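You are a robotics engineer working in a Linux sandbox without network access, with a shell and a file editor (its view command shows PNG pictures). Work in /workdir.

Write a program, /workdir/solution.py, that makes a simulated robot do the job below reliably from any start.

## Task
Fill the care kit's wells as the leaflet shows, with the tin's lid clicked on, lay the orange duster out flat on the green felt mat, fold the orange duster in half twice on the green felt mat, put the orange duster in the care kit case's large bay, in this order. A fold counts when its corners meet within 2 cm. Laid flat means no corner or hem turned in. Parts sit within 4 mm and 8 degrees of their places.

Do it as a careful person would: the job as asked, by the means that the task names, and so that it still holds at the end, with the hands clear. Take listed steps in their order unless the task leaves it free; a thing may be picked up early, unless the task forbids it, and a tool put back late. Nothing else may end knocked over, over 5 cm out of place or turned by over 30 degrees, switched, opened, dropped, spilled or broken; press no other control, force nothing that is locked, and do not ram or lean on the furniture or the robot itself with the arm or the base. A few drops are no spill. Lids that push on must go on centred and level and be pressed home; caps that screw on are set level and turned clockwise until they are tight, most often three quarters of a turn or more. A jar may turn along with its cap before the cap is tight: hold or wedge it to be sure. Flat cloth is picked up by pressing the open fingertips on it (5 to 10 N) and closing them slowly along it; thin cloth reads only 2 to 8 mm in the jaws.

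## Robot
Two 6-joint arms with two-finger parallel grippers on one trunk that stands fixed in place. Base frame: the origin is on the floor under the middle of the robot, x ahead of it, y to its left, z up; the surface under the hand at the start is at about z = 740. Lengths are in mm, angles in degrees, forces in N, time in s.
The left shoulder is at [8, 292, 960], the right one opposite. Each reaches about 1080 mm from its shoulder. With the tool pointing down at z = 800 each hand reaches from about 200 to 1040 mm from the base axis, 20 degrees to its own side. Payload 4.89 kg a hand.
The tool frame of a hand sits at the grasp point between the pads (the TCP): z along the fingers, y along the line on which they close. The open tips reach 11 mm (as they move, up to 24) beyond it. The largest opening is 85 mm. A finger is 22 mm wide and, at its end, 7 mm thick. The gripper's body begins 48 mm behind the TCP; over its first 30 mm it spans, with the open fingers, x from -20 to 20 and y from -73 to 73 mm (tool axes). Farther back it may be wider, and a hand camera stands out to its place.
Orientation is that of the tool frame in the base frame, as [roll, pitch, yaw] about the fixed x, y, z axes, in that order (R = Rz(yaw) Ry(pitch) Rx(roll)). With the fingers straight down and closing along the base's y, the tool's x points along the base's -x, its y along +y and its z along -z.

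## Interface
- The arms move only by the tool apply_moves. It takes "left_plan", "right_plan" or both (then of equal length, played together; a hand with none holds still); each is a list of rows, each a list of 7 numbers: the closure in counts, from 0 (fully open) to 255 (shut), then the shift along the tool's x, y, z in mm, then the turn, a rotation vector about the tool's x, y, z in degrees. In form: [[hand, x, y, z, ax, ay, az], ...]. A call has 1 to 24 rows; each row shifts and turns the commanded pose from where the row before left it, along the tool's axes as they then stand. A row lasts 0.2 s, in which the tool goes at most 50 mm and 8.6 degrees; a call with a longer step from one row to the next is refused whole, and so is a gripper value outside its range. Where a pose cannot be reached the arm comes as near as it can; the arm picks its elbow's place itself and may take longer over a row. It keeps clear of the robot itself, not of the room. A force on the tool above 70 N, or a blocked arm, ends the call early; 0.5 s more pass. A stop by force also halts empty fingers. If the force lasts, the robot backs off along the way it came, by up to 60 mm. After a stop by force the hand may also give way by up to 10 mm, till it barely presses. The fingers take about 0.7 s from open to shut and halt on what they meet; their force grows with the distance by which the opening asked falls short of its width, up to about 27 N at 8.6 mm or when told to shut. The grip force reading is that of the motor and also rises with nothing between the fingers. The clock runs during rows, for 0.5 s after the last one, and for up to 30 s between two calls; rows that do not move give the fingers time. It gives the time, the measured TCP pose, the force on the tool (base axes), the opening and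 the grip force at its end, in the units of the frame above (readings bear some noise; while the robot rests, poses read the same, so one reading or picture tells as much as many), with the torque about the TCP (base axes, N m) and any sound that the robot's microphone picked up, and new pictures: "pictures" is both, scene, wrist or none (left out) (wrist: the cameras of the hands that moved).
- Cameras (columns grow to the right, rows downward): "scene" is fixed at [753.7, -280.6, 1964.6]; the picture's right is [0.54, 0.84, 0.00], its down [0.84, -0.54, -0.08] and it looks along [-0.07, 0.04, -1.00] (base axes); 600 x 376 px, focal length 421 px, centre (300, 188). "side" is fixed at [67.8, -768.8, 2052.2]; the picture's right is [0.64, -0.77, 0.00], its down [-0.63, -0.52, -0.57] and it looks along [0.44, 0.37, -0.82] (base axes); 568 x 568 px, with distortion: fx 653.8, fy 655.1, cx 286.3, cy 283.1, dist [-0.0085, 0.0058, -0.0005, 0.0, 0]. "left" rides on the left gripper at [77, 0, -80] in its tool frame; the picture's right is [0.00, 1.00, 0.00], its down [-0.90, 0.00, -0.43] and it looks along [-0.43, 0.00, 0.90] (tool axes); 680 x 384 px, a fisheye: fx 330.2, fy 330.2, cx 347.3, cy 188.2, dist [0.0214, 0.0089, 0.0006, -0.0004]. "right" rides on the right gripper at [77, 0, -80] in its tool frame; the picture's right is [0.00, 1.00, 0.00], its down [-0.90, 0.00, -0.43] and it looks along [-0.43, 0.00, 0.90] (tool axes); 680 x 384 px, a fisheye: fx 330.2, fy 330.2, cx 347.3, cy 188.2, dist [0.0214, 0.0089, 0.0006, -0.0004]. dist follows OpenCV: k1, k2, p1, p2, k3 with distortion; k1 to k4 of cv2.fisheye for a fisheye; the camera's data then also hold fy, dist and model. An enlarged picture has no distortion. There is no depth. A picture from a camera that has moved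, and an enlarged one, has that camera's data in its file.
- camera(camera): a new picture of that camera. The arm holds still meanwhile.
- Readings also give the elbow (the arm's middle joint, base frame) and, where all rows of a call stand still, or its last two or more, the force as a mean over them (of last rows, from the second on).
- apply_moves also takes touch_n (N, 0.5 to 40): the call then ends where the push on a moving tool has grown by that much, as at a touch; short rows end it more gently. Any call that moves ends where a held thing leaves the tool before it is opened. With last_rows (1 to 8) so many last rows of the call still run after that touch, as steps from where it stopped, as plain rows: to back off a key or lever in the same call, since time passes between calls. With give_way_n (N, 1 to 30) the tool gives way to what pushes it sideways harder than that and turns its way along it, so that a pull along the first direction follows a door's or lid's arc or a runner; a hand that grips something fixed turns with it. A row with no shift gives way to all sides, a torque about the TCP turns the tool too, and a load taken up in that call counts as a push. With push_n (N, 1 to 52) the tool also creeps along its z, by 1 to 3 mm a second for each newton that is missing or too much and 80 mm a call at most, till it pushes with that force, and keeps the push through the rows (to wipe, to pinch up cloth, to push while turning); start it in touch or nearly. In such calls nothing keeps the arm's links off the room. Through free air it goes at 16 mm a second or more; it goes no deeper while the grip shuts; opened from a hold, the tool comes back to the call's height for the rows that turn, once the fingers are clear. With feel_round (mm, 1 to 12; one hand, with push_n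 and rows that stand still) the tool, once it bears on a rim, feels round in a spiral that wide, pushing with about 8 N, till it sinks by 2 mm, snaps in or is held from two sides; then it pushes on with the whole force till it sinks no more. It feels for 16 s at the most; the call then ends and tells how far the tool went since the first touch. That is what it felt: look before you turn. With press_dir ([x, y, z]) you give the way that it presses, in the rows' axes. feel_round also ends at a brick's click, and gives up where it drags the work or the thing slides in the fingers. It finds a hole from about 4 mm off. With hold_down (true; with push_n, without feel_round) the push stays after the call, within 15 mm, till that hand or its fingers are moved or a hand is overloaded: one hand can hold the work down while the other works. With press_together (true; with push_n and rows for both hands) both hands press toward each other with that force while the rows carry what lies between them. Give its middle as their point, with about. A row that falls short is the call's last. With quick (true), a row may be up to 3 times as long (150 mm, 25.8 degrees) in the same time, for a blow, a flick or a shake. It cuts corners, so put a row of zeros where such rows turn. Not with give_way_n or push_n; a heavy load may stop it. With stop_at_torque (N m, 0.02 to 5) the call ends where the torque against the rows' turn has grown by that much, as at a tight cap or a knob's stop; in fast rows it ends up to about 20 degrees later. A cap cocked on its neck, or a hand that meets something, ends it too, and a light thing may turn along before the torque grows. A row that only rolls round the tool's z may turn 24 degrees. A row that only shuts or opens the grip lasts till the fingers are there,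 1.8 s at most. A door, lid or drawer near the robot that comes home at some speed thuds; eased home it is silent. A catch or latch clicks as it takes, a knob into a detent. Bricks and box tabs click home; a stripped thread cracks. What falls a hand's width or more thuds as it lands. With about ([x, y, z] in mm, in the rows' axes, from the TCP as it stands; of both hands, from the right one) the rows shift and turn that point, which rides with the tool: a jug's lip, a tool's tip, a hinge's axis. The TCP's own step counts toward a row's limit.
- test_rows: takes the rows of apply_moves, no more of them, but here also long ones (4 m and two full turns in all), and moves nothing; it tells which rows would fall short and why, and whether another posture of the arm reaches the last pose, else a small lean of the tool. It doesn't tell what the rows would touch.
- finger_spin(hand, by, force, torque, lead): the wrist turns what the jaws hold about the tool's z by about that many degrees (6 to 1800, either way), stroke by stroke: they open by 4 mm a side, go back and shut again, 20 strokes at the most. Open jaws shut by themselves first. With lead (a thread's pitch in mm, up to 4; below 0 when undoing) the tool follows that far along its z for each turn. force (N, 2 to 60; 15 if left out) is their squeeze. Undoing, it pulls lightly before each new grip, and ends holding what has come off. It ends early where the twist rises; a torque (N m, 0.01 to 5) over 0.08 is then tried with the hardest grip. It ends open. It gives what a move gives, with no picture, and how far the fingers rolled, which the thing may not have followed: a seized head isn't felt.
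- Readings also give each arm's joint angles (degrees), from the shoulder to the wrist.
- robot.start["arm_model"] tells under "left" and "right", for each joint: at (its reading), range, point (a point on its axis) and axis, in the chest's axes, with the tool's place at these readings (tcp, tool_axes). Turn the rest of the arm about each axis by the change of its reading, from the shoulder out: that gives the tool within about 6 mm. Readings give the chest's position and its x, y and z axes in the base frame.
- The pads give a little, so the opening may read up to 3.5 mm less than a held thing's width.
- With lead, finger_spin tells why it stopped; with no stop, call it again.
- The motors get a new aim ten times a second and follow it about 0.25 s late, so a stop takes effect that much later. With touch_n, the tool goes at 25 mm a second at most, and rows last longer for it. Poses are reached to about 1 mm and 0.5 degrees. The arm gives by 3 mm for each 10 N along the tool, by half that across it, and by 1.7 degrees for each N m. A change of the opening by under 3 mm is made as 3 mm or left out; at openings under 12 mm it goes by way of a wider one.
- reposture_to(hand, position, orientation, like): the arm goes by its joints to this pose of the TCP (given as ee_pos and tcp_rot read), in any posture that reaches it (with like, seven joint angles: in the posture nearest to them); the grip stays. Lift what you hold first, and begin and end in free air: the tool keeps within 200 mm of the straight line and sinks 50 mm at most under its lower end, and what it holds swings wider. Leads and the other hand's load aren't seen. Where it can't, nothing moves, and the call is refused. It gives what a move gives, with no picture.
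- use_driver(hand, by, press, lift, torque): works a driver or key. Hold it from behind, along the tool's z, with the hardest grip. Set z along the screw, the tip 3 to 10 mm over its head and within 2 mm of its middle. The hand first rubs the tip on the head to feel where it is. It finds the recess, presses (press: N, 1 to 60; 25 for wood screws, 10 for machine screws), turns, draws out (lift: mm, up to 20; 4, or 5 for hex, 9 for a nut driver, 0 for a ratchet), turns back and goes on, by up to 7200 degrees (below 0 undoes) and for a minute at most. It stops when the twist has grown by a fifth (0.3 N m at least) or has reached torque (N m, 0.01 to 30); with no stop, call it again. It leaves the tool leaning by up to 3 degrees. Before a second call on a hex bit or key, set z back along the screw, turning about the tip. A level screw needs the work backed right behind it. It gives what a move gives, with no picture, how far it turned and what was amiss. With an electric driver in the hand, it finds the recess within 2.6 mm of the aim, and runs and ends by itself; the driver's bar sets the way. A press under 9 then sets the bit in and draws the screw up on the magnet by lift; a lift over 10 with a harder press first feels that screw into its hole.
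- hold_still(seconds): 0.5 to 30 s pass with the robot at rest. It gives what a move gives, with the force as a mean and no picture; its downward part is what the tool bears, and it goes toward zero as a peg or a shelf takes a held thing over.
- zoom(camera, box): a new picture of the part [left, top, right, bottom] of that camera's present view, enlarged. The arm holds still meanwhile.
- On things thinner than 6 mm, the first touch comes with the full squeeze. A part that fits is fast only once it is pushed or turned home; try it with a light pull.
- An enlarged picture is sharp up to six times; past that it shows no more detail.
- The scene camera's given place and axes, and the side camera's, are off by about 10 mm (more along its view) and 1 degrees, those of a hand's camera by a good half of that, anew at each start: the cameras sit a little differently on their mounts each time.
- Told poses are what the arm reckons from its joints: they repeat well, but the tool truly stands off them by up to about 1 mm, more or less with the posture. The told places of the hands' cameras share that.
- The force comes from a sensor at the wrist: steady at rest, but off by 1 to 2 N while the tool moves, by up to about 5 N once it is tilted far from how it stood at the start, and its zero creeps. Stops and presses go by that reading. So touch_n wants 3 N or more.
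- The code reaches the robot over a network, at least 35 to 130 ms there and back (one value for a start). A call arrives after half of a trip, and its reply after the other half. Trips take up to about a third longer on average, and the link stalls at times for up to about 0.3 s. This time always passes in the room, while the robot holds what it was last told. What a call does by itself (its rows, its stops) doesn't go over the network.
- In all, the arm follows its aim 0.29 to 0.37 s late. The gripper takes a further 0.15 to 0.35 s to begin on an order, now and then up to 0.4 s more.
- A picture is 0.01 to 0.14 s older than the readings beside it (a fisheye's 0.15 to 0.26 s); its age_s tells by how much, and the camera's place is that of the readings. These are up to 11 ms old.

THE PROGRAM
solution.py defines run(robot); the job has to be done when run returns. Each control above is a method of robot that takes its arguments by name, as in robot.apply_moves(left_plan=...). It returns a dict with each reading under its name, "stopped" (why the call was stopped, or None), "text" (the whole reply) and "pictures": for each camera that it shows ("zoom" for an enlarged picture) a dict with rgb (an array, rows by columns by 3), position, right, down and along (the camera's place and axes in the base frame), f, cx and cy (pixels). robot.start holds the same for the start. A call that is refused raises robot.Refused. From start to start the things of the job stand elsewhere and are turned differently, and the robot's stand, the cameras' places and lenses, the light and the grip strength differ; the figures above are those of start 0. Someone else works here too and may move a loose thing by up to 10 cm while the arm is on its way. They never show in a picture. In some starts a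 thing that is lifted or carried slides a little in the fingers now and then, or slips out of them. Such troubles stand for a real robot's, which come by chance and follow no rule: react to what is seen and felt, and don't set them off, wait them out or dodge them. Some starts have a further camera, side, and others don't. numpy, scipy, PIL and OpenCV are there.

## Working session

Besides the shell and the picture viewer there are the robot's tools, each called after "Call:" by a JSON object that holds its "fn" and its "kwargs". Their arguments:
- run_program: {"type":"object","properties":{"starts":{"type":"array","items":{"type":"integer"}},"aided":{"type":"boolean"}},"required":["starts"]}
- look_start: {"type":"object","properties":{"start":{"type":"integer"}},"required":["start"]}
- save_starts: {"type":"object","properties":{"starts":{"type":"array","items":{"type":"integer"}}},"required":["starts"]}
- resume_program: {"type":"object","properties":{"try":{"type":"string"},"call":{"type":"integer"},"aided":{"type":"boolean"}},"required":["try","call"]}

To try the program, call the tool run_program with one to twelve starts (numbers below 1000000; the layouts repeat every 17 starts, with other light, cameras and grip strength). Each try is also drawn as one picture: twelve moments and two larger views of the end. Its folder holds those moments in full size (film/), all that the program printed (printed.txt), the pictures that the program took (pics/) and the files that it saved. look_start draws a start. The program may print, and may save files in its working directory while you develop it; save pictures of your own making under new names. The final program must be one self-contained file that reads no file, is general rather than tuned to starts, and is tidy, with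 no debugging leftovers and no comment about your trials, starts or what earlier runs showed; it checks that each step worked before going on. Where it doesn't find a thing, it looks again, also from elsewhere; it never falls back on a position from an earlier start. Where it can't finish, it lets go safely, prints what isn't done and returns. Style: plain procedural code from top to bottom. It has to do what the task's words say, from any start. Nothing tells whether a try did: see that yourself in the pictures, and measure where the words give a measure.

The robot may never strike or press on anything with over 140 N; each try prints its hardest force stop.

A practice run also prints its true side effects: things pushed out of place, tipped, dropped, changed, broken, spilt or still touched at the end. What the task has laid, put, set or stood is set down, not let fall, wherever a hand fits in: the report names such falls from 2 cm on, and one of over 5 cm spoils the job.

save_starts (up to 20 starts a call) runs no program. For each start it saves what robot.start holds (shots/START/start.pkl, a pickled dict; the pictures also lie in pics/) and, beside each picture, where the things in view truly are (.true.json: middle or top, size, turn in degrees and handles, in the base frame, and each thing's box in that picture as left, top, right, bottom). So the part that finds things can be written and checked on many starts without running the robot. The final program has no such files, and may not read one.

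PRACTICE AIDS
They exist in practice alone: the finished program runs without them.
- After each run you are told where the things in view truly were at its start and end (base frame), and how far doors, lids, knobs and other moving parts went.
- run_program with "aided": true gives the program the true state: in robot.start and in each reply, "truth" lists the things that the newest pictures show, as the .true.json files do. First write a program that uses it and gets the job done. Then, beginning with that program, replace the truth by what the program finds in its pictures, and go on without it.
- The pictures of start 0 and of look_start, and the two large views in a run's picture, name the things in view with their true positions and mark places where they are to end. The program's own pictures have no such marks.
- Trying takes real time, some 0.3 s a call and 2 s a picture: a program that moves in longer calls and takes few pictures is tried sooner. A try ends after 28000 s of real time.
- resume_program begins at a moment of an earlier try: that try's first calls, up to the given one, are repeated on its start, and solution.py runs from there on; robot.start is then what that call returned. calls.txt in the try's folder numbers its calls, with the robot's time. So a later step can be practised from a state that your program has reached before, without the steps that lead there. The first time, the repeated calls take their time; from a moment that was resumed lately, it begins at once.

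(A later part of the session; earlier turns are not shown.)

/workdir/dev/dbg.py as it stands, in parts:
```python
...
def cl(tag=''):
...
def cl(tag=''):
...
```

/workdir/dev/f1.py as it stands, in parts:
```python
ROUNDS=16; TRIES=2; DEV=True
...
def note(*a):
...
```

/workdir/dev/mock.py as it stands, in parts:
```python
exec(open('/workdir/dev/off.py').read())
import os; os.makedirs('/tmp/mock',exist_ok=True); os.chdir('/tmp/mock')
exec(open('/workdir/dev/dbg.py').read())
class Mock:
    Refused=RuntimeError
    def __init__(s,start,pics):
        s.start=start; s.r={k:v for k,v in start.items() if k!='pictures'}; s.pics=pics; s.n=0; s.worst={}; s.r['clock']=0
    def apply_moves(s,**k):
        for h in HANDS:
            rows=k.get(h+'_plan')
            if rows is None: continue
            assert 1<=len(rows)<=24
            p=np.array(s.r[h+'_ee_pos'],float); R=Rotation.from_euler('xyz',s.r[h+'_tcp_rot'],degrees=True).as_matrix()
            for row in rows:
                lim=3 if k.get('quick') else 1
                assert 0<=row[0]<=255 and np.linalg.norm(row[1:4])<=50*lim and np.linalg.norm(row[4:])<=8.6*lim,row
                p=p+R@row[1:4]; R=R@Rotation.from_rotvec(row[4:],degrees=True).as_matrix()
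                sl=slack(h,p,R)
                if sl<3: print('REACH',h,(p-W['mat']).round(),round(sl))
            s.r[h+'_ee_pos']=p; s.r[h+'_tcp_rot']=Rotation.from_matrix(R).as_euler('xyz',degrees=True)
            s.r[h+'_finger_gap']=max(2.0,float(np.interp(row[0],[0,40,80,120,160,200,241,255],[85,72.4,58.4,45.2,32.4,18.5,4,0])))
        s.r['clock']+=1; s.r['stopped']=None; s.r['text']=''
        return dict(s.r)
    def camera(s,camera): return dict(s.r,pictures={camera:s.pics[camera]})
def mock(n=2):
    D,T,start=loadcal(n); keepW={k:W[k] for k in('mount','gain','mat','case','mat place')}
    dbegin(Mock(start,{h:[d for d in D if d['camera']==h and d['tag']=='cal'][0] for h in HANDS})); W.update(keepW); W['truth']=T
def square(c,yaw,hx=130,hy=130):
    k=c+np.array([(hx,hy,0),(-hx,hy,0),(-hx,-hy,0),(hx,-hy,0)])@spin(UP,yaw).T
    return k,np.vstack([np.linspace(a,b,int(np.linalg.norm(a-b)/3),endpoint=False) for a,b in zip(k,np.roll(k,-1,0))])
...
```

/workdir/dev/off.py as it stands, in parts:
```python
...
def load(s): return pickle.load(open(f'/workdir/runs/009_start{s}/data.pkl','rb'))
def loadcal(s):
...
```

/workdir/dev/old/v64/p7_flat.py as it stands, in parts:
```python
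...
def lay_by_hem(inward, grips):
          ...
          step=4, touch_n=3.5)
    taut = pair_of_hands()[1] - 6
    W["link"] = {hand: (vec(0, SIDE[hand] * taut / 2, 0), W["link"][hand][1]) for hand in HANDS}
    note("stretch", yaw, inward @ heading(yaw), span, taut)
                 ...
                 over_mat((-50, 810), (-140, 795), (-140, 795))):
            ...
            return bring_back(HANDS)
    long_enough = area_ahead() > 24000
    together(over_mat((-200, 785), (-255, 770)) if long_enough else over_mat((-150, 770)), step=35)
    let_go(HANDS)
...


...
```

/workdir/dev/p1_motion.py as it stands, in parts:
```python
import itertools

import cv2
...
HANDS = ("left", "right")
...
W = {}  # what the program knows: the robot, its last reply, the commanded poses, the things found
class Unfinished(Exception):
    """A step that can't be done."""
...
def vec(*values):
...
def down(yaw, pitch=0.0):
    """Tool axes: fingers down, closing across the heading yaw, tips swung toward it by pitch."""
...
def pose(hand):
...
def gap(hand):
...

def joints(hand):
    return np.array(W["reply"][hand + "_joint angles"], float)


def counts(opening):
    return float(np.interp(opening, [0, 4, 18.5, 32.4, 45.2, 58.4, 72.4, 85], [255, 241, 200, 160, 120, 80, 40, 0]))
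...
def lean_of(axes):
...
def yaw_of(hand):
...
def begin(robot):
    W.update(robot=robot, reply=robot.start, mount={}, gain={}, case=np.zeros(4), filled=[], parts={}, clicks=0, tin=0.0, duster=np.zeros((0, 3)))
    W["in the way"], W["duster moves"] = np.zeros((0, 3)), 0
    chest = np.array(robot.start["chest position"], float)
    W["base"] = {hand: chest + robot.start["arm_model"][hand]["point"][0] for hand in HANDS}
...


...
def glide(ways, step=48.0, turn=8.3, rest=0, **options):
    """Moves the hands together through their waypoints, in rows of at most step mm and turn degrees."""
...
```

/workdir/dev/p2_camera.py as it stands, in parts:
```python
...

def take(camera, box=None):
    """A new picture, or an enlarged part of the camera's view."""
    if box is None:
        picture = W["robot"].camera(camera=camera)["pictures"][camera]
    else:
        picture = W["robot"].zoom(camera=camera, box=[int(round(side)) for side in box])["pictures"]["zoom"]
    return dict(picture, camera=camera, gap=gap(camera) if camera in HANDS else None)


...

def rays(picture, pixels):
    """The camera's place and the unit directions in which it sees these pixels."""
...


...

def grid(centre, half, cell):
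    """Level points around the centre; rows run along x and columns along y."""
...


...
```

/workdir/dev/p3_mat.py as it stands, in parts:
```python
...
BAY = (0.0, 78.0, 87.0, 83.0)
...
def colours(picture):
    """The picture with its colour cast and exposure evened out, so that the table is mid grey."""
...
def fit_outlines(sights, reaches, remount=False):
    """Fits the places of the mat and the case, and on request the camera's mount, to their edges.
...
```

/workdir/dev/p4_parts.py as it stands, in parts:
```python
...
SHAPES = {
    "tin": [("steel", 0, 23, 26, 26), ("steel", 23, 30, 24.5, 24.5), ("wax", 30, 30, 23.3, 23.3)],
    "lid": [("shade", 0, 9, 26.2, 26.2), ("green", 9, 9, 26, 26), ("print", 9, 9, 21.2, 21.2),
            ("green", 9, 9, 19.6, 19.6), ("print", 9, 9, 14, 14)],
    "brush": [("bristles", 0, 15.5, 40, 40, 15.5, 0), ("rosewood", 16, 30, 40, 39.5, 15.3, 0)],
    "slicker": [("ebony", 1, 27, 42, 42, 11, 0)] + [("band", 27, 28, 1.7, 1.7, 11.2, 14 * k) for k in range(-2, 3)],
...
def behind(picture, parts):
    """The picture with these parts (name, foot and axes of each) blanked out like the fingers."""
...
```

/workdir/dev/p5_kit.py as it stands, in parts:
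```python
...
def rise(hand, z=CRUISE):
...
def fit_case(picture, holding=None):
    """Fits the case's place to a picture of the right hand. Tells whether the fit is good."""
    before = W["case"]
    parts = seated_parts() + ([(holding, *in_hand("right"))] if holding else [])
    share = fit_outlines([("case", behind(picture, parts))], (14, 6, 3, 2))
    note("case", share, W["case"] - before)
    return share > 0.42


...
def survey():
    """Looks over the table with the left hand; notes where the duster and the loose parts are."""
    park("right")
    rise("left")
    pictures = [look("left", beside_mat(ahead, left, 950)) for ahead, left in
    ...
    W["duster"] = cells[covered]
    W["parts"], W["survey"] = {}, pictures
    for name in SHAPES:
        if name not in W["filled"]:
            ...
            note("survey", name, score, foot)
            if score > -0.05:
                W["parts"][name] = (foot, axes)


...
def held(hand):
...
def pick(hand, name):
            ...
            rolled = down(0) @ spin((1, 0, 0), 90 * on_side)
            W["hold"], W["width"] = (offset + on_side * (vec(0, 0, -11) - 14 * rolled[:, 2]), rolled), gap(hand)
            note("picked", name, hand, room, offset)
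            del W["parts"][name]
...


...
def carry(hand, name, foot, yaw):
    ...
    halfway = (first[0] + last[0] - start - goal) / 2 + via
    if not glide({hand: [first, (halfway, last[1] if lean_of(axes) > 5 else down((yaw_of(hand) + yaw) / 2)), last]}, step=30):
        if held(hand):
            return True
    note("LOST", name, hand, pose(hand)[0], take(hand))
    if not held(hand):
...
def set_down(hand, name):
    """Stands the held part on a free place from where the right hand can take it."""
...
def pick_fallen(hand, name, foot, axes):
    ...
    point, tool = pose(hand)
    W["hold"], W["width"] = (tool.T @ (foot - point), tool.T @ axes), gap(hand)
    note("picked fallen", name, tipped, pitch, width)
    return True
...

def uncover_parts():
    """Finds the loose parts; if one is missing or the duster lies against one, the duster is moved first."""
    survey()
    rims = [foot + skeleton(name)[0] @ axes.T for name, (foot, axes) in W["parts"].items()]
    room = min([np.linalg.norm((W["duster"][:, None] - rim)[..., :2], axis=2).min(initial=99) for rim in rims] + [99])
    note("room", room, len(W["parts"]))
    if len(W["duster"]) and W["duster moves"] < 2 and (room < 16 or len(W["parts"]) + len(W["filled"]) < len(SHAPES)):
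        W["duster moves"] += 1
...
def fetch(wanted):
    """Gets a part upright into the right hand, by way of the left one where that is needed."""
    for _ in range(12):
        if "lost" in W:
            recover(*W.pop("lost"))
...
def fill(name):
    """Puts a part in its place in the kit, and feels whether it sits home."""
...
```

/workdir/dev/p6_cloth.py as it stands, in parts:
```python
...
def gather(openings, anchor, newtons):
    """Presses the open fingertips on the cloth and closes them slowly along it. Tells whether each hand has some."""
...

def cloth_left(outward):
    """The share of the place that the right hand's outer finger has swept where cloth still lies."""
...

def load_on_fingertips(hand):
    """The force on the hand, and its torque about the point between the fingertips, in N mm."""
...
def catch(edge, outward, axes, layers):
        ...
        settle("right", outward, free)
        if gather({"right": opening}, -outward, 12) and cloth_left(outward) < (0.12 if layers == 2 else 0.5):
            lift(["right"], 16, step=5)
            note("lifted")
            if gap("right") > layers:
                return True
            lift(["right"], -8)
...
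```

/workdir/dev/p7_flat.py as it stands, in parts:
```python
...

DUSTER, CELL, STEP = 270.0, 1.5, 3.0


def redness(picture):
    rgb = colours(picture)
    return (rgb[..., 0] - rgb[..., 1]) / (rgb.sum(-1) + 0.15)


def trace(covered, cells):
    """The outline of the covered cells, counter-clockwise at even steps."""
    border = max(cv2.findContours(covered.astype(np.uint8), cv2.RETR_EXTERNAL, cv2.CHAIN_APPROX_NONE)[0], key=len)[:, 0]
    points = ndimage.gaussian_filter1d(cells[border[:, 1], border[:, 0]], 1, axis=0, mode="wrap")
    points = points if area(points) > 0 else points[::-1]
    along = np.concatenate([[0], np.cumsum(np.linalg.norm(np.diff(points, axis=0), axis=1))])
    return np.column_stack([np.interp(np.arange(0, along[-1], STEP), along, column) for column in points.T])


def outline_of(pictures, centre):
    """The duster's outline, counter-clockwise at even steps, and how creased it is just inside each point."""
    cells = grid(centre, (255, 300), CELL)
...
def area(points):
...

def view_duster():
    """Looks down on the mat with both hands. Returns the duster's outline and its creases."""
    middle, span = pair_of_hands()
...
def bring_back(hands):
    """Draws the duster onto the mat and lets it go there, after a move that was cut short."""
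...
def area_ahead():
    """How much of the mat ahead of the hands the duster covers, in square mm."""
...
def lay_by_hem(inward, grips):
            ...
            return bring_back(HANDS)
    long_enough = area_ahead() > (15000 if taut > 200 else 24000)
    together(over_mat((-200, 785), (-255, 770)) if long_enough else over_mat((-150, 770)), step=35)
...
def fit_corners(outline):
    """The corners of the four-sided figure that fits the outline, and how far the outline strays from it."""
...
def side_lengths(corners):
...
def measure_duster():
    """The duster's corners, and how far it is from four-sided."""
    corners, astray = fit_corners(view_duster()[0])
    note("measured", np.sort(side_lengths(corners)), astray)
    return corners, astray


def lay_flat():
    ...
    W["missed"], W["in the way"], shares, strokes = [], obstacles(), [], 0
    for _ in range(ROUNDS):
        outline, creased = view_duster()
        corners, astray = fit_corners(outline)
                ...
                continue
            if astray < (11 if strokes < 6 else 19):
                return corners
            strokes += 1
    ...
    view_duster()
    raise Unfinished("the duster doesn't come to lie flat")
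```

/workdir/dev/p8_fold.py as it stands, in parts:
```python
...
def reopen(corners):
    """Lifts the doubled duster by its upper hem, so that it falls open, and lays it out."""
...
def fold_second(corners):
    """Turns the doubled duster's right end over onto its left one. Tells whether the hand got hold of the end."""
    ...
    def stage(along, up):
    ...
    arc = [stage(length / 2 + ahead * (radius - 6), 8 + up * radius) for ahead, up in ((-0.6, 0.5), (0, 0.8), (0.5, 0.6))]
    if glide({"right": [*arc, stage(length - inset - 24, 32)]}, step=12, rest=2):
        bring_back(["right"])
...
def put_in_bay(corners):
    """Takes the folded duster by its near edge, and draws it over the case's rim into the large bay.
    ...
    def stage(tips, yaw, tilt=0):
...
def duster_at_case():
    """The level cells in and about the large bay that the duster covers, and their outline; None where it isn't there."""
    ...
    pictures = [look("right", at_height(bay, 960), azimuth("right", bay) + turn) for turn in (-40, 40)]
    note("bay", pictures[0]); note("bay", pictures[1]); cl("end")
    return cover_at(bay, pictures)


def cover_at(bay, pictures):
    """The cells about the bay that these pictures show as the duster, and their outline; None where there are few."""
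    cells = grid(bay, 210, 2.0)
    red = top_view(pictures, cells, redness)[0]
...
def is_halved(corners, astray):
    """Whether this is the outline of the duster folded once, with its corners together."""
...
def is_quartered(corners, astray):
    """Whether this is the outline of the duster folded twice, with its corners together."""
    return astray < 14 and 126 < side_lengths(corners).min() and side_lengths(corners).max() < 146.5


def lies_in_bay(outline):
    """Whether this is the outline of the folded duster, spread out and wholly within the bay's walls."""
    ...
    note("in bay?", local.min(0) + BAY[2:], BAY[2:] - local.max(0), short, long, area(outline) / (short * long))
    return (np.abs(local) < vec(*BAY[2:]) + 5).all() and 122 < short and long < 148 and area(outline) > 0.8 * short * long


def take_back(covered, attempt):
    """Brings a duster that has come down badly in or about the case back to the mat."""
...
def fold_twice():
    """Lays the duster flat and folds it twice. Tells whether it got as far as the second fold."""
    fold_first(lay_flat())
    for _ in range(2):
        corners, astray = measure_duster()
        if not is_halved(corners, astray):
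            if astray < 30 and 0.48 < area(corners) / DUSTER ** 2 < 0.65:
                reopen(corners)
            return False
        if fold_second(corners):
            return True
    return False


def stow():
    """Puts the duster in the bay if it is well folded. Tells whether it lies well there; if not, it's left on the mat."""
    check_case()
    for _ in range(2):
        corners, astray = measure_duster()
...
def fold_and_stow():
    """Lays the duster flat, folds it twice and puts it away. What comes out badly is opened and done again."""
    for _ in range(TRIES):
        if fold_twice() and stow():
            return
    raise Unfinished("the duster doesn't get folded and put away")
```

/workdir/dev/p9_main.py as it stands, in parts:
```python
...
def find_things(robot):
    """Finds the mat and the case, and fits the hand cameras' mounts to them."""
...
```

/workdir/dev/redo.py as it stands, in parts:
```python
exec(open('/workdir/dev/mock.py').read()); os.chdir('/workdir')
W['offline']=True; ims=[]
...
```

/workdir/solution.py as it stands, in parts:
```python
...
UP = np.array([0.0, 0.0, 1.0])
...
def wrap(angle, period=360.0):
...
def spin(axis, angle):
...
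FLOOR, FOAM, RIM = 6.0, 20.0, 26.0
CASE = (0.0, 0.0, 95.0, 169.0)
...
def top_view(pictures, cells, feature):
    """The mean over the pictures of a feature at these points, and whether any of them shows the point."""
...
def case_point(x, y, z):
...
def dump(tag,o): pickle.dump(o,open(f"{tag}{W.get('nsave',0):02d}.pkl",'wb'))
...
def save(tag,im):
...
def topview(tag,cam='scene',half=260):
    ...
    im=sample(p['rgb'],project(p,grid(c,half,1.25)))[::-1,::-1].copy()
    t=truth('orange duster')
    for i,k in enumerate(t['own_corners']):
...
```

```bash
cd /workdir/dev; cat > /tmp/ed.py <<'EOF'
import re
def edit(f,*pairs):
    s=open(f).read()
    for a,b in pairs:
        assert s.count(a)==1,(f,a,s.count(a))
        s=s.replace(a,b)
    s=re.sub(r'(?m)^ +(note|log|show)\(.*\n','',s)
    s=re.sub(r"(?m)^ +W\['dbg'\].*\n",'',s)
    open(f,'w').write(s)
edit('p1_motion.py',
('import itertools\n','"""Fills the care kit, lays the duster flat, folds it twice and puts it in the case\'s large bay."""\nimport itertools\n'),
('''def joints(hand):
    return np.array(W["reply"][hand + "_joint angles"], float)


''',''),
('''    W.update(robot=robot, reply=robot.start, mount={}, gain={}, case=np.zeros(4), filled=[], parts={}, clicks=0, tin=0.0, duster=np.zeros((0, 3)))
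    W["in the way"], W["duster moves"] = np.zeros((0, 3)), 0
''','''    W.clear()
    W.update(robot=robot, reply=robot.start, mount={}, gain={}, case=np.zeros(4), filled=[], parts={}, clicks=0, tin=0.0)
    W["duster"], W["in the way"], W["duster moves"] = np.zeros((0, 3)), np.zeros((0, 3)), 0
'''))
edit('p2_camera.py',
('''def take(camera, box=None):
    """A new picture, or an enlarged part of the camera's view."""
    if box is None:
        picture = W["robot"].camera(camera=camera)["pictures"][camera]
    else:
        picture = W["robot"].zoom(camera=camera, box=[int(round(side)) for side in box])["pictures"]["zoom"]
''','''def take(camera):
    picture = W["robot"].camera(camera=camera)["pictures"][camera]
'''))
edit('p3_mat.py')
edit('p4_parts.py')
edit('p5_kit.py',
('''    before = W["case"]
''',''),
('''    share = fit_outlines([("case", behind(picture, parts))], (14, 6, 3, 2))
    note("case", share, W["case"] - before)
    return share > 0.42
''','''    return fit_outlines([("case", behind(picture, parts))], (14, 6, 3, 2)) > 0.42
'''),
('''notes where the duster and the loose parts are."""''','''notes where the duster and the loose parts are.

    Tells whether all the parts show clearly."""'''),
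('''    W["parts"], W["survey"] = {}, pictures
''','''    W["parts"], W["survey"], clear = {}, pictures, True
'''),
('''            if score > -0.05:
                W["parts"][name] = (foot, axes)
''','''            clear = clear and score > 0.12
            if score > -0.05:
                W["parts"][name] = (foot, axes)
    return clear
'''),
('''            W["hold"], W["width"] = (offset + on_side * (vec(0, 0, -11) - 14 * rolled[:, 2]), rolled), gap(hand)
''','''            W.update(part=name, hold=(offset + on_side * (vec(0, 0, -11) - 14 * rolled[:, 2]), rolled), width=gap(hand))
'''),
('''    W["hold"], W["width"] = (tool.T @ (foot - point), tool.T @ axes), gap(hand)
''','''    W.update(part=name, hold=(tool.T @ (foot - point), tool.T @ axes), width=gap(hand))
'''),
('''    if not glide({hand: [first, (halfway, last[1] if lean_of(axes) > 5 else down((yaw_of(hand) + yaw) / 2)), last]}, step=30):
        if held(hand):
            return True
''','''    glide({hand: [first, (halfway, last[1] if lean_of(axes) > 5 else down((yaw_of(hand) + yaw) / 2)), last]}, step=30)
'''),
('''def uncover_parts():
    """Finds the loose parts; if one is missing or the duster lies against one, the duster is moved first."""
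    survey()
''','''def uncover_parts(in_doubt):
    """Finds the loose parts; if one is in doubt or the duster lies against one, the duster is moved first."""
    in_doubt = not survey() or in_doubt
'''),
('''(room < 16 or len(W["parts"]) + len(W["filled"]) < len(SHAPES))''','''(room < 16 or in_doubt)'''),
('''    for _ in range(12):
        if "lost" in W:''','''    for attempt in range(16):
        if "lost" in W:'''),
('''            uncover_parts()
''','''            uncover_parts(attempt > 3)
'''))
s=open('p6_cloth.py').read()
a=s.index('def cloth_left'); b=s.index('def load_on_fingertips')
open('p6_cloth.py','w').write(s[:a]+s[b:])
edit('p6_cloth.py',
('''        if gather({"right": opening}, -outward, 12) and cloth_left(outward) < (0.12 if layers == 2 else 0.5):
''','''        if gather({"right": opening}, -outward, 12):
'''),
('''            if gap("right") > layers:
''','''            bunched = gap("right") > 6.5 and not wider
            if gap("right") > 1 + 0.6 * layers and not bunched:
'''))
edit('p7_flat.py',
('''DUSTER, CELL, STEP = 270.0, 1.5, 3.0


def redness(picture):
    rgb = colours(picture)
    return (rgb[..., 0] - rgb[..., 1]) / (rgb.sum(-1) + 0.15)
''','''DUSTER, CELL, STEP = 270.0, 1.5, 3.0
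PATIENCE = 1500.0  # the seconds that the work on the duster may take


def time_left():
    return W["give up at"] - W["reply"]["clock"]


def leeway():
    """How many mm more than usual the duster's outline may be off: none at first, a few when time runs short."""
    return float(np.interp(time_left(), [250, 750], [5, 0]))


def redness(picture):
    """By how much red exceeds green; where red is over-exposed, that is judged by the lack of blue."""
    red, green, blue = np.moveaxis(colours(picture), -1, 0)
    guess = np.where(picture["rgb"][..., 0] > 248, 0.55 * (red - blue), -1)
    return np.maximum(red - green, guess) / (red + green + blue + 0.15)
'''),
('''area_ahead() > (15000 if taut > 200 else 24000)''','''area_ahead() > 24000'''),
('''    corners, astray = fit_corners(view_duster()[0])
    note("measured", np.sort(side_lengths(corners)), astray)
    return corners, astray
''','''    return fit_corners(view_duster()[0])
'''),
('''    for _ in range(ROUNDS):
''','''    while time_left() > 0:
'''),
('''            if astray < (11 if strokes < 6 else 19):
''','''            lenience = leeway() / 2 + 4 * (strokes // 6)
            if astray < 11 + lenience and side_lengths(corners).min() > 262 - lenience:
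'''),
('''    view_duster()
    raise Unfinished("the duster doesn't come to lie flat")''','''    raise Unfinished("the duster doesn't come to lie flat")'''))
edit('p8_fold.py',
('stage(length - inset - 24, 32)','stage(length - inset - 18, 32)'),
('''    note("bay", pictures[0]); note("bay", pictures[1]); cl("end")
    return cover_at(bay, pictures)


def cover_at(bay, pictures):
    """The cells about the bay that these pictures show as the duster, and their outline; None where there are few."""
''',''),
('''    return astray < 14 and 126 < side_lengths(corners).min() and side_lengths(corners).max() < 146.5
''','''    sides = side_lengths(corners)
    return astray < 14 and 126 < sides.min() and sides.max() < 146.5 + leeway() / 2
'''),
('''    return (np.abs(local) < vec(*BAY[2:]) + 5).all() and 122 < short and long < 148 and area(outline) > 0.8 * short * long
''','''    inside = (np.abs(local) < vec(*BAY[2:]) + 5).all()
    return inside and 122 < short and long < 142 + leeway() and area(outline) > 0.8 * short * long
'''),
('''    for _ in range(2):
        corners, astray = measure_duster()
        if not is_halved(corners, astray):
            if astray < 30 and 0.48 < area(corners) / DUSTER ** 2 < 0.65:
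                reopen(corners)
            return False
        if fold_second(corners):
            return True
    return False
''','''    corners, astray = measure_duster()
    if is_halved(corners, astray):
        if fold_second(corners):
            return True
        corners, astray = measure_duster()
    if astray < 30 and 0.44 < area(corners) / DUSTER ** 2 < 0.65 and side_lengths(corners).max() > 250:
        reopen(corners)
    return False
'''),
('''    for _ in range(2):
        corners, astray = measure_duster()
        if not is_quartered(corners, astray) and not DEV:
            return False
        if put_in_bay(corners):
            break
    for attempt in range(4):
        found = duster_at_case()
        if found is None or (attempt == 0 and lies_in_bay(found[1])) or DEV:
            return found is not None
        take_back(found[0], attempt)
    return False
''','''    corners, astray = measure_duster()
    if not is_quartered(corners, astray) or not put_in_bay(corners):
        return False
    for attempt in range(5):
        found = duster_at_case()
        if found is None:
            return False
        if attempt == 0 and lies_in_bay(found[1]):
            return True
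        if time_left() < 150:
            break
        take_back(found[0], attempt)
    raise Unfinished("the duster is in the case, but its corners may lie apart")
'''),
('''    for _ in range(TRIES):
        if fold_twice() and stow():
            return
    raise Unfinished("the duster doesn't get folded and put away")
''','''    W["give up at"] = W["reply"]["clock"] + PATIENCE
    while not (fold_twice() and stow()):
        print("The duster hasn't come out well; it is laid out anew.")
'''))
open('p9_main.py','a').write('''

def let_go_safely():
    """Sets down whatever the hands hold, and takes them clear."""
    W["aim"].update({hand: pose(hand) for hand in HANDS})
    shut = [hand for hand in HANDS if W["grip"][hand] > 250 and gap(hand) > 0.7]
    if shut and gap(shut[0]) > 13:
        set_down(shut[0], W["part"])
    elif shut:
        bring_back(shut)
    for hand in HANDS:
        rise(hand)


def run(robot):
    begin(robot)
    try:
        find_things(robot)
        for name in SHAPES:
            fill(name)
        fold_and_stow()
        print("Done: the kit is filled, and the duster lies folded in the large bay.")
    except (Unfinished, robot.Refused, ValueError, IndexError) as trouble:
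        undone = [name for name in SHAPES if name not in W["filled"]] + ["duster"]
        print(f"Stopped: {trouble}. Not in place: {', '.join(undone)}.")
        let_go_safely()
''')
EOF
python3 /tmp/ed.py && cat p[0-9]*.py > /tmp/final.py && python3 lint.py /tmp/final.py; grep -n "note\|cl()\|big(\|dbg" /tmp/final.py; diff <(cat old/v66/p6_cloth.py) p6_cloth.py | head -70; sed -n '/^def carry/,/^def relay/p' p5_kit.py
```

```text
dups []
undefined k in top
unused ['on_level', 'run']
lines 1946 long [(381, 137), (493, 141), (1207, 146)]
798:    """Looks over the table with the left hand; notes where the duster and the loose parts are.
79d78
<         note("gather stopped")
81d79
<     note("gathered", *[(hand, (pose(hand)[0] - W["mat"]).round().tolist(), round(lean_of(pose(hand)[1]))) for hand in openings])
103,112d100
< def cloth_left(outward):
<     """The share of the place that the right hand's outer finger has swept where cloth still lies."""
<     picture, (point, axes) = take("right"), pose("right")
<     ahead, aside = np.meshgrid(np.arange(2, 17, 2), np.arange(13, 31, 2))
<     cells = at_height(point + tip_length(0) * axes[:, 2], MAT_TOP) + ahead[..., None] * axes[:, 0] + aside[..., None] * outward
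<     cells[..., 2] = MAT_TOP + 1
<     note("caught", big("right"), np.mean(sample(redness(picture), project(picture, cells)) > 0.06), np.degrees(np.arcsin(axes[2, 1]))); cl()
<     return np.mean(sample(redness(picture), project(picture, cells)) > 0.06)
< 
< 
128d115
<         note("settle", roll, np.degrees(np.arcsin(abs(pose(hand)[1][2, 1]))), excess + 0.25, push[2])
148c135
<         if gather({"right": opening}, -outward, 12) and cloth_left(outward) < (0.12 if layers == 2 else 0.5):
---
>         if gather({"right": opening}, -outward, 12):
150,151c137,138
<             note("lifted")
<             if gap("right") > layers:
---
>             bunched = gap("right") > 6.5 and not wider
>             if gap("right") > 1 + 0.6 * layers and not bunched:
155d141
<         note("CATCH AGAIN", big("right")); cl()
def carry(hand, name, foot, yaw):
    """Takes the held part up, across and to a place above this foot point. Tells whether it's still held."""
    start, goal = (at_height(point, 835) for point in (in_hand(hand)[0], foot))
    point, axes = W["aim"][hand]
    first, last = (at_height(point, hold_at(goal, yaw)[0][2]), axes), hold_at(goal, yaw)
    via = detour(hand, name, start, goal)
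    halfway = (first[0] + last[0] - start - goal) / 2 + via
    glide({hand: [first, (halfway, last[1] if lean_of(axes) > 5 else down((yaw_of(hand) + yaw) / 2)), last]}, step=30)
    if not held(hand):
        W["lost"] = (name, pose(hand)[0])
    return held(hand)


def relay_spot():
```

```bash
cd /workdir/dev; python3 - <<'EOF'
s=open('p2_camera.py').read()
a=s.index('def rays'); b=s.index('def grid')
open('p2_camera.py','w').write(s[:a]+s[b:])
EOF
cat > wrap.py <<'EOF'


# ---- debug wrapper
import time, pickle, traceback
from PIL import Image
np.set_printoptions(suppress=True,linewidth=250,precision=1)
T0=time.time(); D=dict(n=0,saved=0,truth={},limit=1e9,force=False)
LOG=open('log.txt','w')
def log(*a):
    r=W['reply']
    print(f"[{time.time()-T0:.0f}/{r['clock']:.0f} #{D['n']}]",*[round(float(x),2) if isinstance(x,(float,np.floating)) else x for x in a],file=LOG,flush=True)
def keep(r):
    for t in r.get('truth') or []: D['truth'][t['name']]=t
class Spy:
    def __init__(s,robot): s.r=robot; s.start=robot.start; s.Refused=robot.Refused; keep(robot.start)
    def __getattr__(s,name):
        f=getattr(s.r,name)
        def g(**k):
            if time.time()-T0>D['limit']+60 or (time.time()-T0>D['limit'] and name=='camera'):
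                D['limit']=1e9; log('WALL'); raise Unfinished('wall time')
            r=f(**k); D['n']+=1; keep(r)
            if r.get('stopped') and 'touch_n' not in k: log('  stop',r['stopped'][:90])
            return r
        return g
def cloth():
    t=D['truth'].get('orange duster')
    if not t: return ''
    c=np.array(t['own_corners'])-W['mat']; d=np.linalg.norm((c[:,None]-c)[...,:2],axis=2)
    if d.max()<150: return f"{(c-c.mean(0)*(1,1,0)).round().astype(int).tolist()} SPREAD {d.max():.0f}"
    return f"{c.round().astype(int).tolist()} open {t['lies_open']} near {np.unique((d+np.eye(4)*999).min(1).round())}"
def stash(tag,pictures,outline,centre,half):
    D['saved']+=1; cells=grid(centre,half,CELL)
    im=np.clip(np.dstack([top_view(pictures,cells,lambda p:colours(p)[...,k])[0] for k in range(3)])*255,0,255).astype(np.uint8).copy()
    def px(p): q=(np.array(p,float)-cells[0,0])/CELL; return (int(round(q[1])),int(round(q[0])))
    for p in outline: cv2.circle(im,px(p),0,(255,255,255))
    t=D['truth'].get('orange duster')
    for k in t['own_corners'] if t else []: cv2.circle(im,px(k),3,(0,0,255),1)
    Image.fromarray(im[::-1,::-1].copy()).save(f"d{D['saved']:02d}_{tag}.png")
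    pickle.dump(dict(pictures=[{k:v for k,v in p.items() if k not in('evidence','fingers')} for p in pictures],truth=t,W={k:W.get(k) for k in('case','mount','gain','mat')}),open(f"{tag}{D['saved']:02d}.pkl",'wb'))
def patch(name,after=None,before=None):
    f=globals()[name]
    def g(*a,**k):
        if before: before(*a,**k)
        try: r=f(*a,**k)
        except Exception as e:
            if name in('fill','fold_and_stow','find_things','let_go_safely'): log('EXC',name,repr(e) if isinstance(e,Unfinished) else traceback.format_exc())
            raise
        if after: after(r,*a,**k)
        return r
    globals()[name]=g
def gaps(): return f"gap {gap('left')} {gap('right')}"
def viewed(r,pictures,centre):
    if r is None: return log('no duster')
    stash('view',pictures,r[0],centre,(255,300)); c,a=fit_corners(r[0])
    log('view',f"d{D['saved']}",area(r[0])/270**2,np.sort(side_lengths(c)),a,'|',cloth())
def at_case(r):
    if r is None: return log('at case: none')
    stash('bay',D['pics'][-2:],r[1],case_point(*BAY[:2],FLOOR+8),170); o=r[1]
    local=((o-W['case'][:3])@spin(UP,W['case'][3]))[:,:2]-BAY[:2]; s,l=sorted(cv2.minAreaRect(local.astype(np.float32))[1])
    log('AT CASE',f"d{D['saved']}",local.min(0)+BAY[2:],BAY[2:]-local.max(0),s,l,area(o)/(s*l),bay0(o),'|',cloth())
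bay0=lies_in_bay
def lies_in_bay(o): return bay0(o) and not D['force']
patch('take',lambda r,c:D.update(pics=D.get('pics',[])[-1:]+[r]))
patch('outline_of',viewed); patch('duster_at_case',at_case)
patch('find_things',lambda r,*a:log('found',time.strftime('%X'),W['mat'],W['case']))
patch('fill',lambda r,n:log('filled',n)); patch('fold_and_stow',lambda r:log('ALL DONE'),lambda:log('KIT DONE'))
patch('survey',lambda r:log('survey',r,list(W['parts'])))
patch('search_part',lambda r,n,p,*a:len(p)>1 and log('  score',n,r[0]))
patch('inspect',lambda r,h,n:r or log('inspect failed',n)); patch('pick',lambda r,h,n:r or log('pick failed',n))
patch('insert',lambda r,n:r or log('insert failed',n)); patch('carry',lambda r,h,n,*a:r or log('LOST',n))
patch('standing_proud',lambda r,n:log('  proud',n,r,W['clicks']))
patch('gather',lambda r,*a:log('  gathered',r,gaps())); patch('catch',lambda r,*a:log('CATCH',a[3],r,gaps()))
patch('area_ahead',lambda r:log('  ahead',r)); patch('best_hem',lambda r,*a:log('  hem',r[0]))
patch('let_go_safely',lambda r:log('let go',time.strftime('%X')))
for name_ in 'recover move_duster_aside bring_back reopen take_back lay_by_hem lay_by_corner slide smooth_corner fold_first fold_second put_in_bay'.split():
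    patch(name_,None,lambda *a,name_=name_:log(name_.upper(),*[x for x in a if isinstance(x,str)]))
run0=run
def run(robot):
    if 'arm_model' not in robot.start: robot.start['arm_model']=pickle.load(open('/workdir/shots/0/start.pkl','rb'))['arm_model']
    run0(Spy(robot))
EOF
cat > g1.py <<'EOF'
D.update(limit=62*60,force=True); PATIENCE=9000.0
EOF
cat > build.sh <<'EOF'
#!/bin/bash
cd /workdir/dev
cat p[0-9]*.py "$@" > ../solution.py
python3 -m py_compile ../solution.py
EOF
./build.sh wrap.py g1.py; python3 lint.py | cut -c1-300
cat > /tmp/m2.py <<'EOF'
exec(open('/workdir/dev/off.py').read())
import os; os.makedirs('/tmp/mock',exist_ok=True); os.chdir('/tmp/mock')
exec(open('/workdir/dev/wrap.py').read())
src=open('/workdir/dev/mock.py').read(); exec(src[src.index('class Mock'):src.index('def mock')]); exec(src[src.index('def square'):])
DD,T,start=loadcal(2); keepW={k:W[k] for k in('mount','gain','mat','case','mat place')}
m=Mock(start,{h:[d for d in DD if d['camera']==h and d['tag']=='cal'][0] for h in HANDS})
begin(Spy(m)); W.update(keepW)
_g=gap
def gap(h): return max(_g(h),5)
V={k:pickle.load(open(f,'rb')) for k,f in enumerate(sorted(glob.glob('/workdir/runs/066_start68/view*.pkl')))}
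K=[pickle.load(open(f,'rb')) for f in sorted(glob.glob('/workdir/runs/066_start68/keep*.pkl'))]
K=[k[2] for k in K if k[0]=='bay']
W.update(V[0]['W']); W['filled']=list(SHAPES); W['mat place']=vec(*W['mat'],0)
seq=[]; state=dict(i=-1,b=0)
vd=view_duster; dc=duster_at_case
def view_duster():
    state['i']+=1; v=V[min(state['i'],len(V)-1)] if state['i']<len(V) else V[state['i']%len(V)]
    m.pics={p['camera']:p for p in v['pictures']}; D['truth']['orange duster']=v['truth']; return vd()
def duster_at_case():
    it=iter(K); m.camera=lambda camera: dict(m.r,pictures={camera:next(it)}); r=dc(); del m.camera
    state['b']+=1
    return r if state['b']%2 else None
def check_case(): pass
D['force']=True; PATIENCE=260
try: fold_and_stow()
except Unfinished as e: print('unf',e)
W['grip']['right']=255; let_go_safely()
print(open('log.txt').read()[:5000])
EOF
python3 /tmp/m2.py 2>&1 | cut -c1-200
```

```text
dups ['PATIENCE', 'lies_in_bay', 'run']
undefined name_ in top
undefined k in top
unused []
lines 2007 long [(361, 137), (473, 141), (1187, 146), (1937, 159), (1965, 213), (1972, 157), (2001, 156)]
unf the duster is in the case, but its corners may lie apart
Traceback (most recent call last):
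  File "/tmp/m2.py", line 27, in <module>
    W['grip']['right']=255; let_go_safely()
                            ~~~~~~~~~~~~~^^
  File "<string>", line 44, in g
  File "<string>", line 22, in let_go_safely
KeyError: 'part'
```

```bash
cd /workdir/dev; sed -i "s/^W\['grip'\]\['right'\]=255; let_go_safely()/set_jaws('right',0); let_go_safely(); W.update(part='tin',hold=(vec(0,0,40),down(0)),width=52); m.r['right_finger_gap']=52; W['grip']['right']=255; gap=lambda h:52; W['grip']['left']=0; let_go_safely()/" /tmp/m2.py; python3 /tmp/m2.py 2>&1 | cut -c1-200
```

```text
unf the duster is in the case, but its corners may lie apart
[0/0 #0] KIT DONE
[0/2 #4] view d1 0.28 [116.2 128.  187.3 188.2] 15.92 | [[-150, 220, 1], [-100, 189, 2], [-91, 133, 6], [-102, 316, -1]] open 0.27 near [ 57.  59. 107.]
[1/2 #4]   hem -1.15
[1/2 #4] LAY_BY_CORNER
[1/7 #9]   gathered True gap 85.0 5
[1/14 #18] view d2 0.38 [145.8 239.1 251.6 572.5] 186.93 | [[-150, 220, 1], [-100, 189, 2], [-91, 133, 6], [-102, 316, -1]] open 0.27 near [ 57.  59. 107.]
[1/14 #18]   hem 0.13
[1/14 #18] LAY_BY_HEM
[1/19 #23]   gathered True gap 5 5
[1/25 #31]   ahead 21136
[2/30 #38] view d3 0.59 [185.3 192.9 209.  249.6] 8.88 | [[-150, 220, 1], [-100, 189, 2], [-91, 133, 6], [-102, 316, -1]] open 0.27 near [ 57.  59. 107.]
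[2/30 #38]   hem 0.75
[2/30 #38] LAY_BY_HEM
[2/35 #43]   gathered True gap 5 5
[2/40 #50]   ahead 17936
[2/45 #57] view d4 0.82 [201.  240.9 267.3 277. ] 7.0 | [[-150, 220, 1], [-100, 189, 2], [-91, 133, 6], [-102, 316, -1]] open 0.27 near [ 57.  59. 107.]
[2/45 #57]   hem 1.63
[2/45 #57] LAY_BY_HEM
[2/51 #63]   gathered True gap 5 5
[2/56 #70]   ahead 46448
[2/61 #77] view d5 0.7 [188.6 189.8 270.7 271.1] 5.23 | [[-150, 220, 1], [-100, 189, 2], [-91, 133, 6], [-102, 316, -1]] open 0.27 near [ 57.  59. 107.]
[2/61 #77] SLIDE
[2/68 #86] view d6 1.01 [265.4 272.9 274.  274.8] 5.23 | [[-150, 220, 1], [-100, 189, 2], [-91, 133, 6], [-102, 316, -1]] open 0.27 near [ 57.  59. 107.]
[2/68 #86] FOLD_FIRST
[2/73 #91]   gathered True gap 5 5
[3/79 #99] view d7 0.51 [137.4 137.5 270.1 277.1] 6.76 | [[-150, 220, 1], [-100, 189, 2], [-91, 133, 6], [-102, 316, -1]] open 0.27 near [ 57.  59. 107.]
[3/79 #99] FOLD_SECOND
[3/85 #106]   gathered True gap 85.0 5
[3/86 #107] CATCH 2 True gap 85.0 5
[3/95 #118] view d8 0.27 [137.  137.7 139.9 144.3] 4.26 | [[-150, 220, 1], [-100, 189, 2], [-91, 133, 6], [-102, 316, -1]] open 0.27 near [ 57.  59. 107.]
[3/95 #118] PUT_IN_BAY
[3/101 #125]   gathered True gap 85.0 5
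[3/102 #126] CATCH 4 True gap 85.0 5
[3/111 #137] AT CASE d9 [30.  17.8] [7.3 9. ] 131.53 137.25 0.91 True | [[-150, 220, 1], [-100, 189, 2], [-91, 133, 6], [-102, 316, -1]] open 0.27 near [ 57.  59. 107.]
[3/111 #137] EXC fold_and_stow Unfinished('the duster is in the case, but its corners may lie apart')
[3/112 #138] BRING_BACK
[3/118 #144] let go 10:47:59
[3/124 #150] let go 10:47:59
```

```bash
cd /workdir/dev; sed -i "s/PATIENCE=260/PATIENCE=330/" /tmp/m2.py; python3 /tmp/m2.py 2>&1 | cut -c1-120 | sed -n '1,3p;34,48p'; echo "D.update(limit=65*60,force=True); PATIENCE=9000.0" > g1.py; ./build.sh wrap.py g1.py
```

```text
The duster hasn't come out well; it is laid out anew.
unf the duster is in the case, but its corners may lie apart
[0/0 #0] KIT DONE
[3/101 #125]   gathered True gap 85.0 5
[3/102 #126] CATCH 4 True gap 85.0 5
[3/111 #137] AT CASE d9 [30.  17.8] [7.3 9. ] 131.53 137.25 0.91 True | [[-150, 220, 1], [-100, 189, 2], [-91, 133, 6], 
[3/111 #137] TAKE_BACK
[3/115 #141]   gathered True gap 85.0 5
[3/115 #141] BRING_BACK
[4/123 #151] AT CASE d10 [30.  17.8] [7.3 9. ] 131.53 137.25 0.91 True | [[-150, 220, 1], [-100, 189, 2], [-91, 133, 6],
[4/125 #155] view d11 0.28 [116.2 128.  187.3 188.2] 15.92 | [[-150, 220, 1], [-100, 189, 2], [-91, 133, 6], [-102, 316,
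[5/125 #155]   hem -1.15
[5/125 #155] LAY_BY_CORNER
[5/130 #160]   gathered True gap 85.0 5
[5/137 #169] view d12 0.38 [145.8 239.1 251.6 572.5] 186.93 | [[-150, 220, 1], [-100, 189, 2], [-91, 133, 6], [-102, 316
[5/137 #169]   hem 0.13
[5/137 #169] LAY_BY_HEM
[5/142 #174]   gathered True gap 5 5
```

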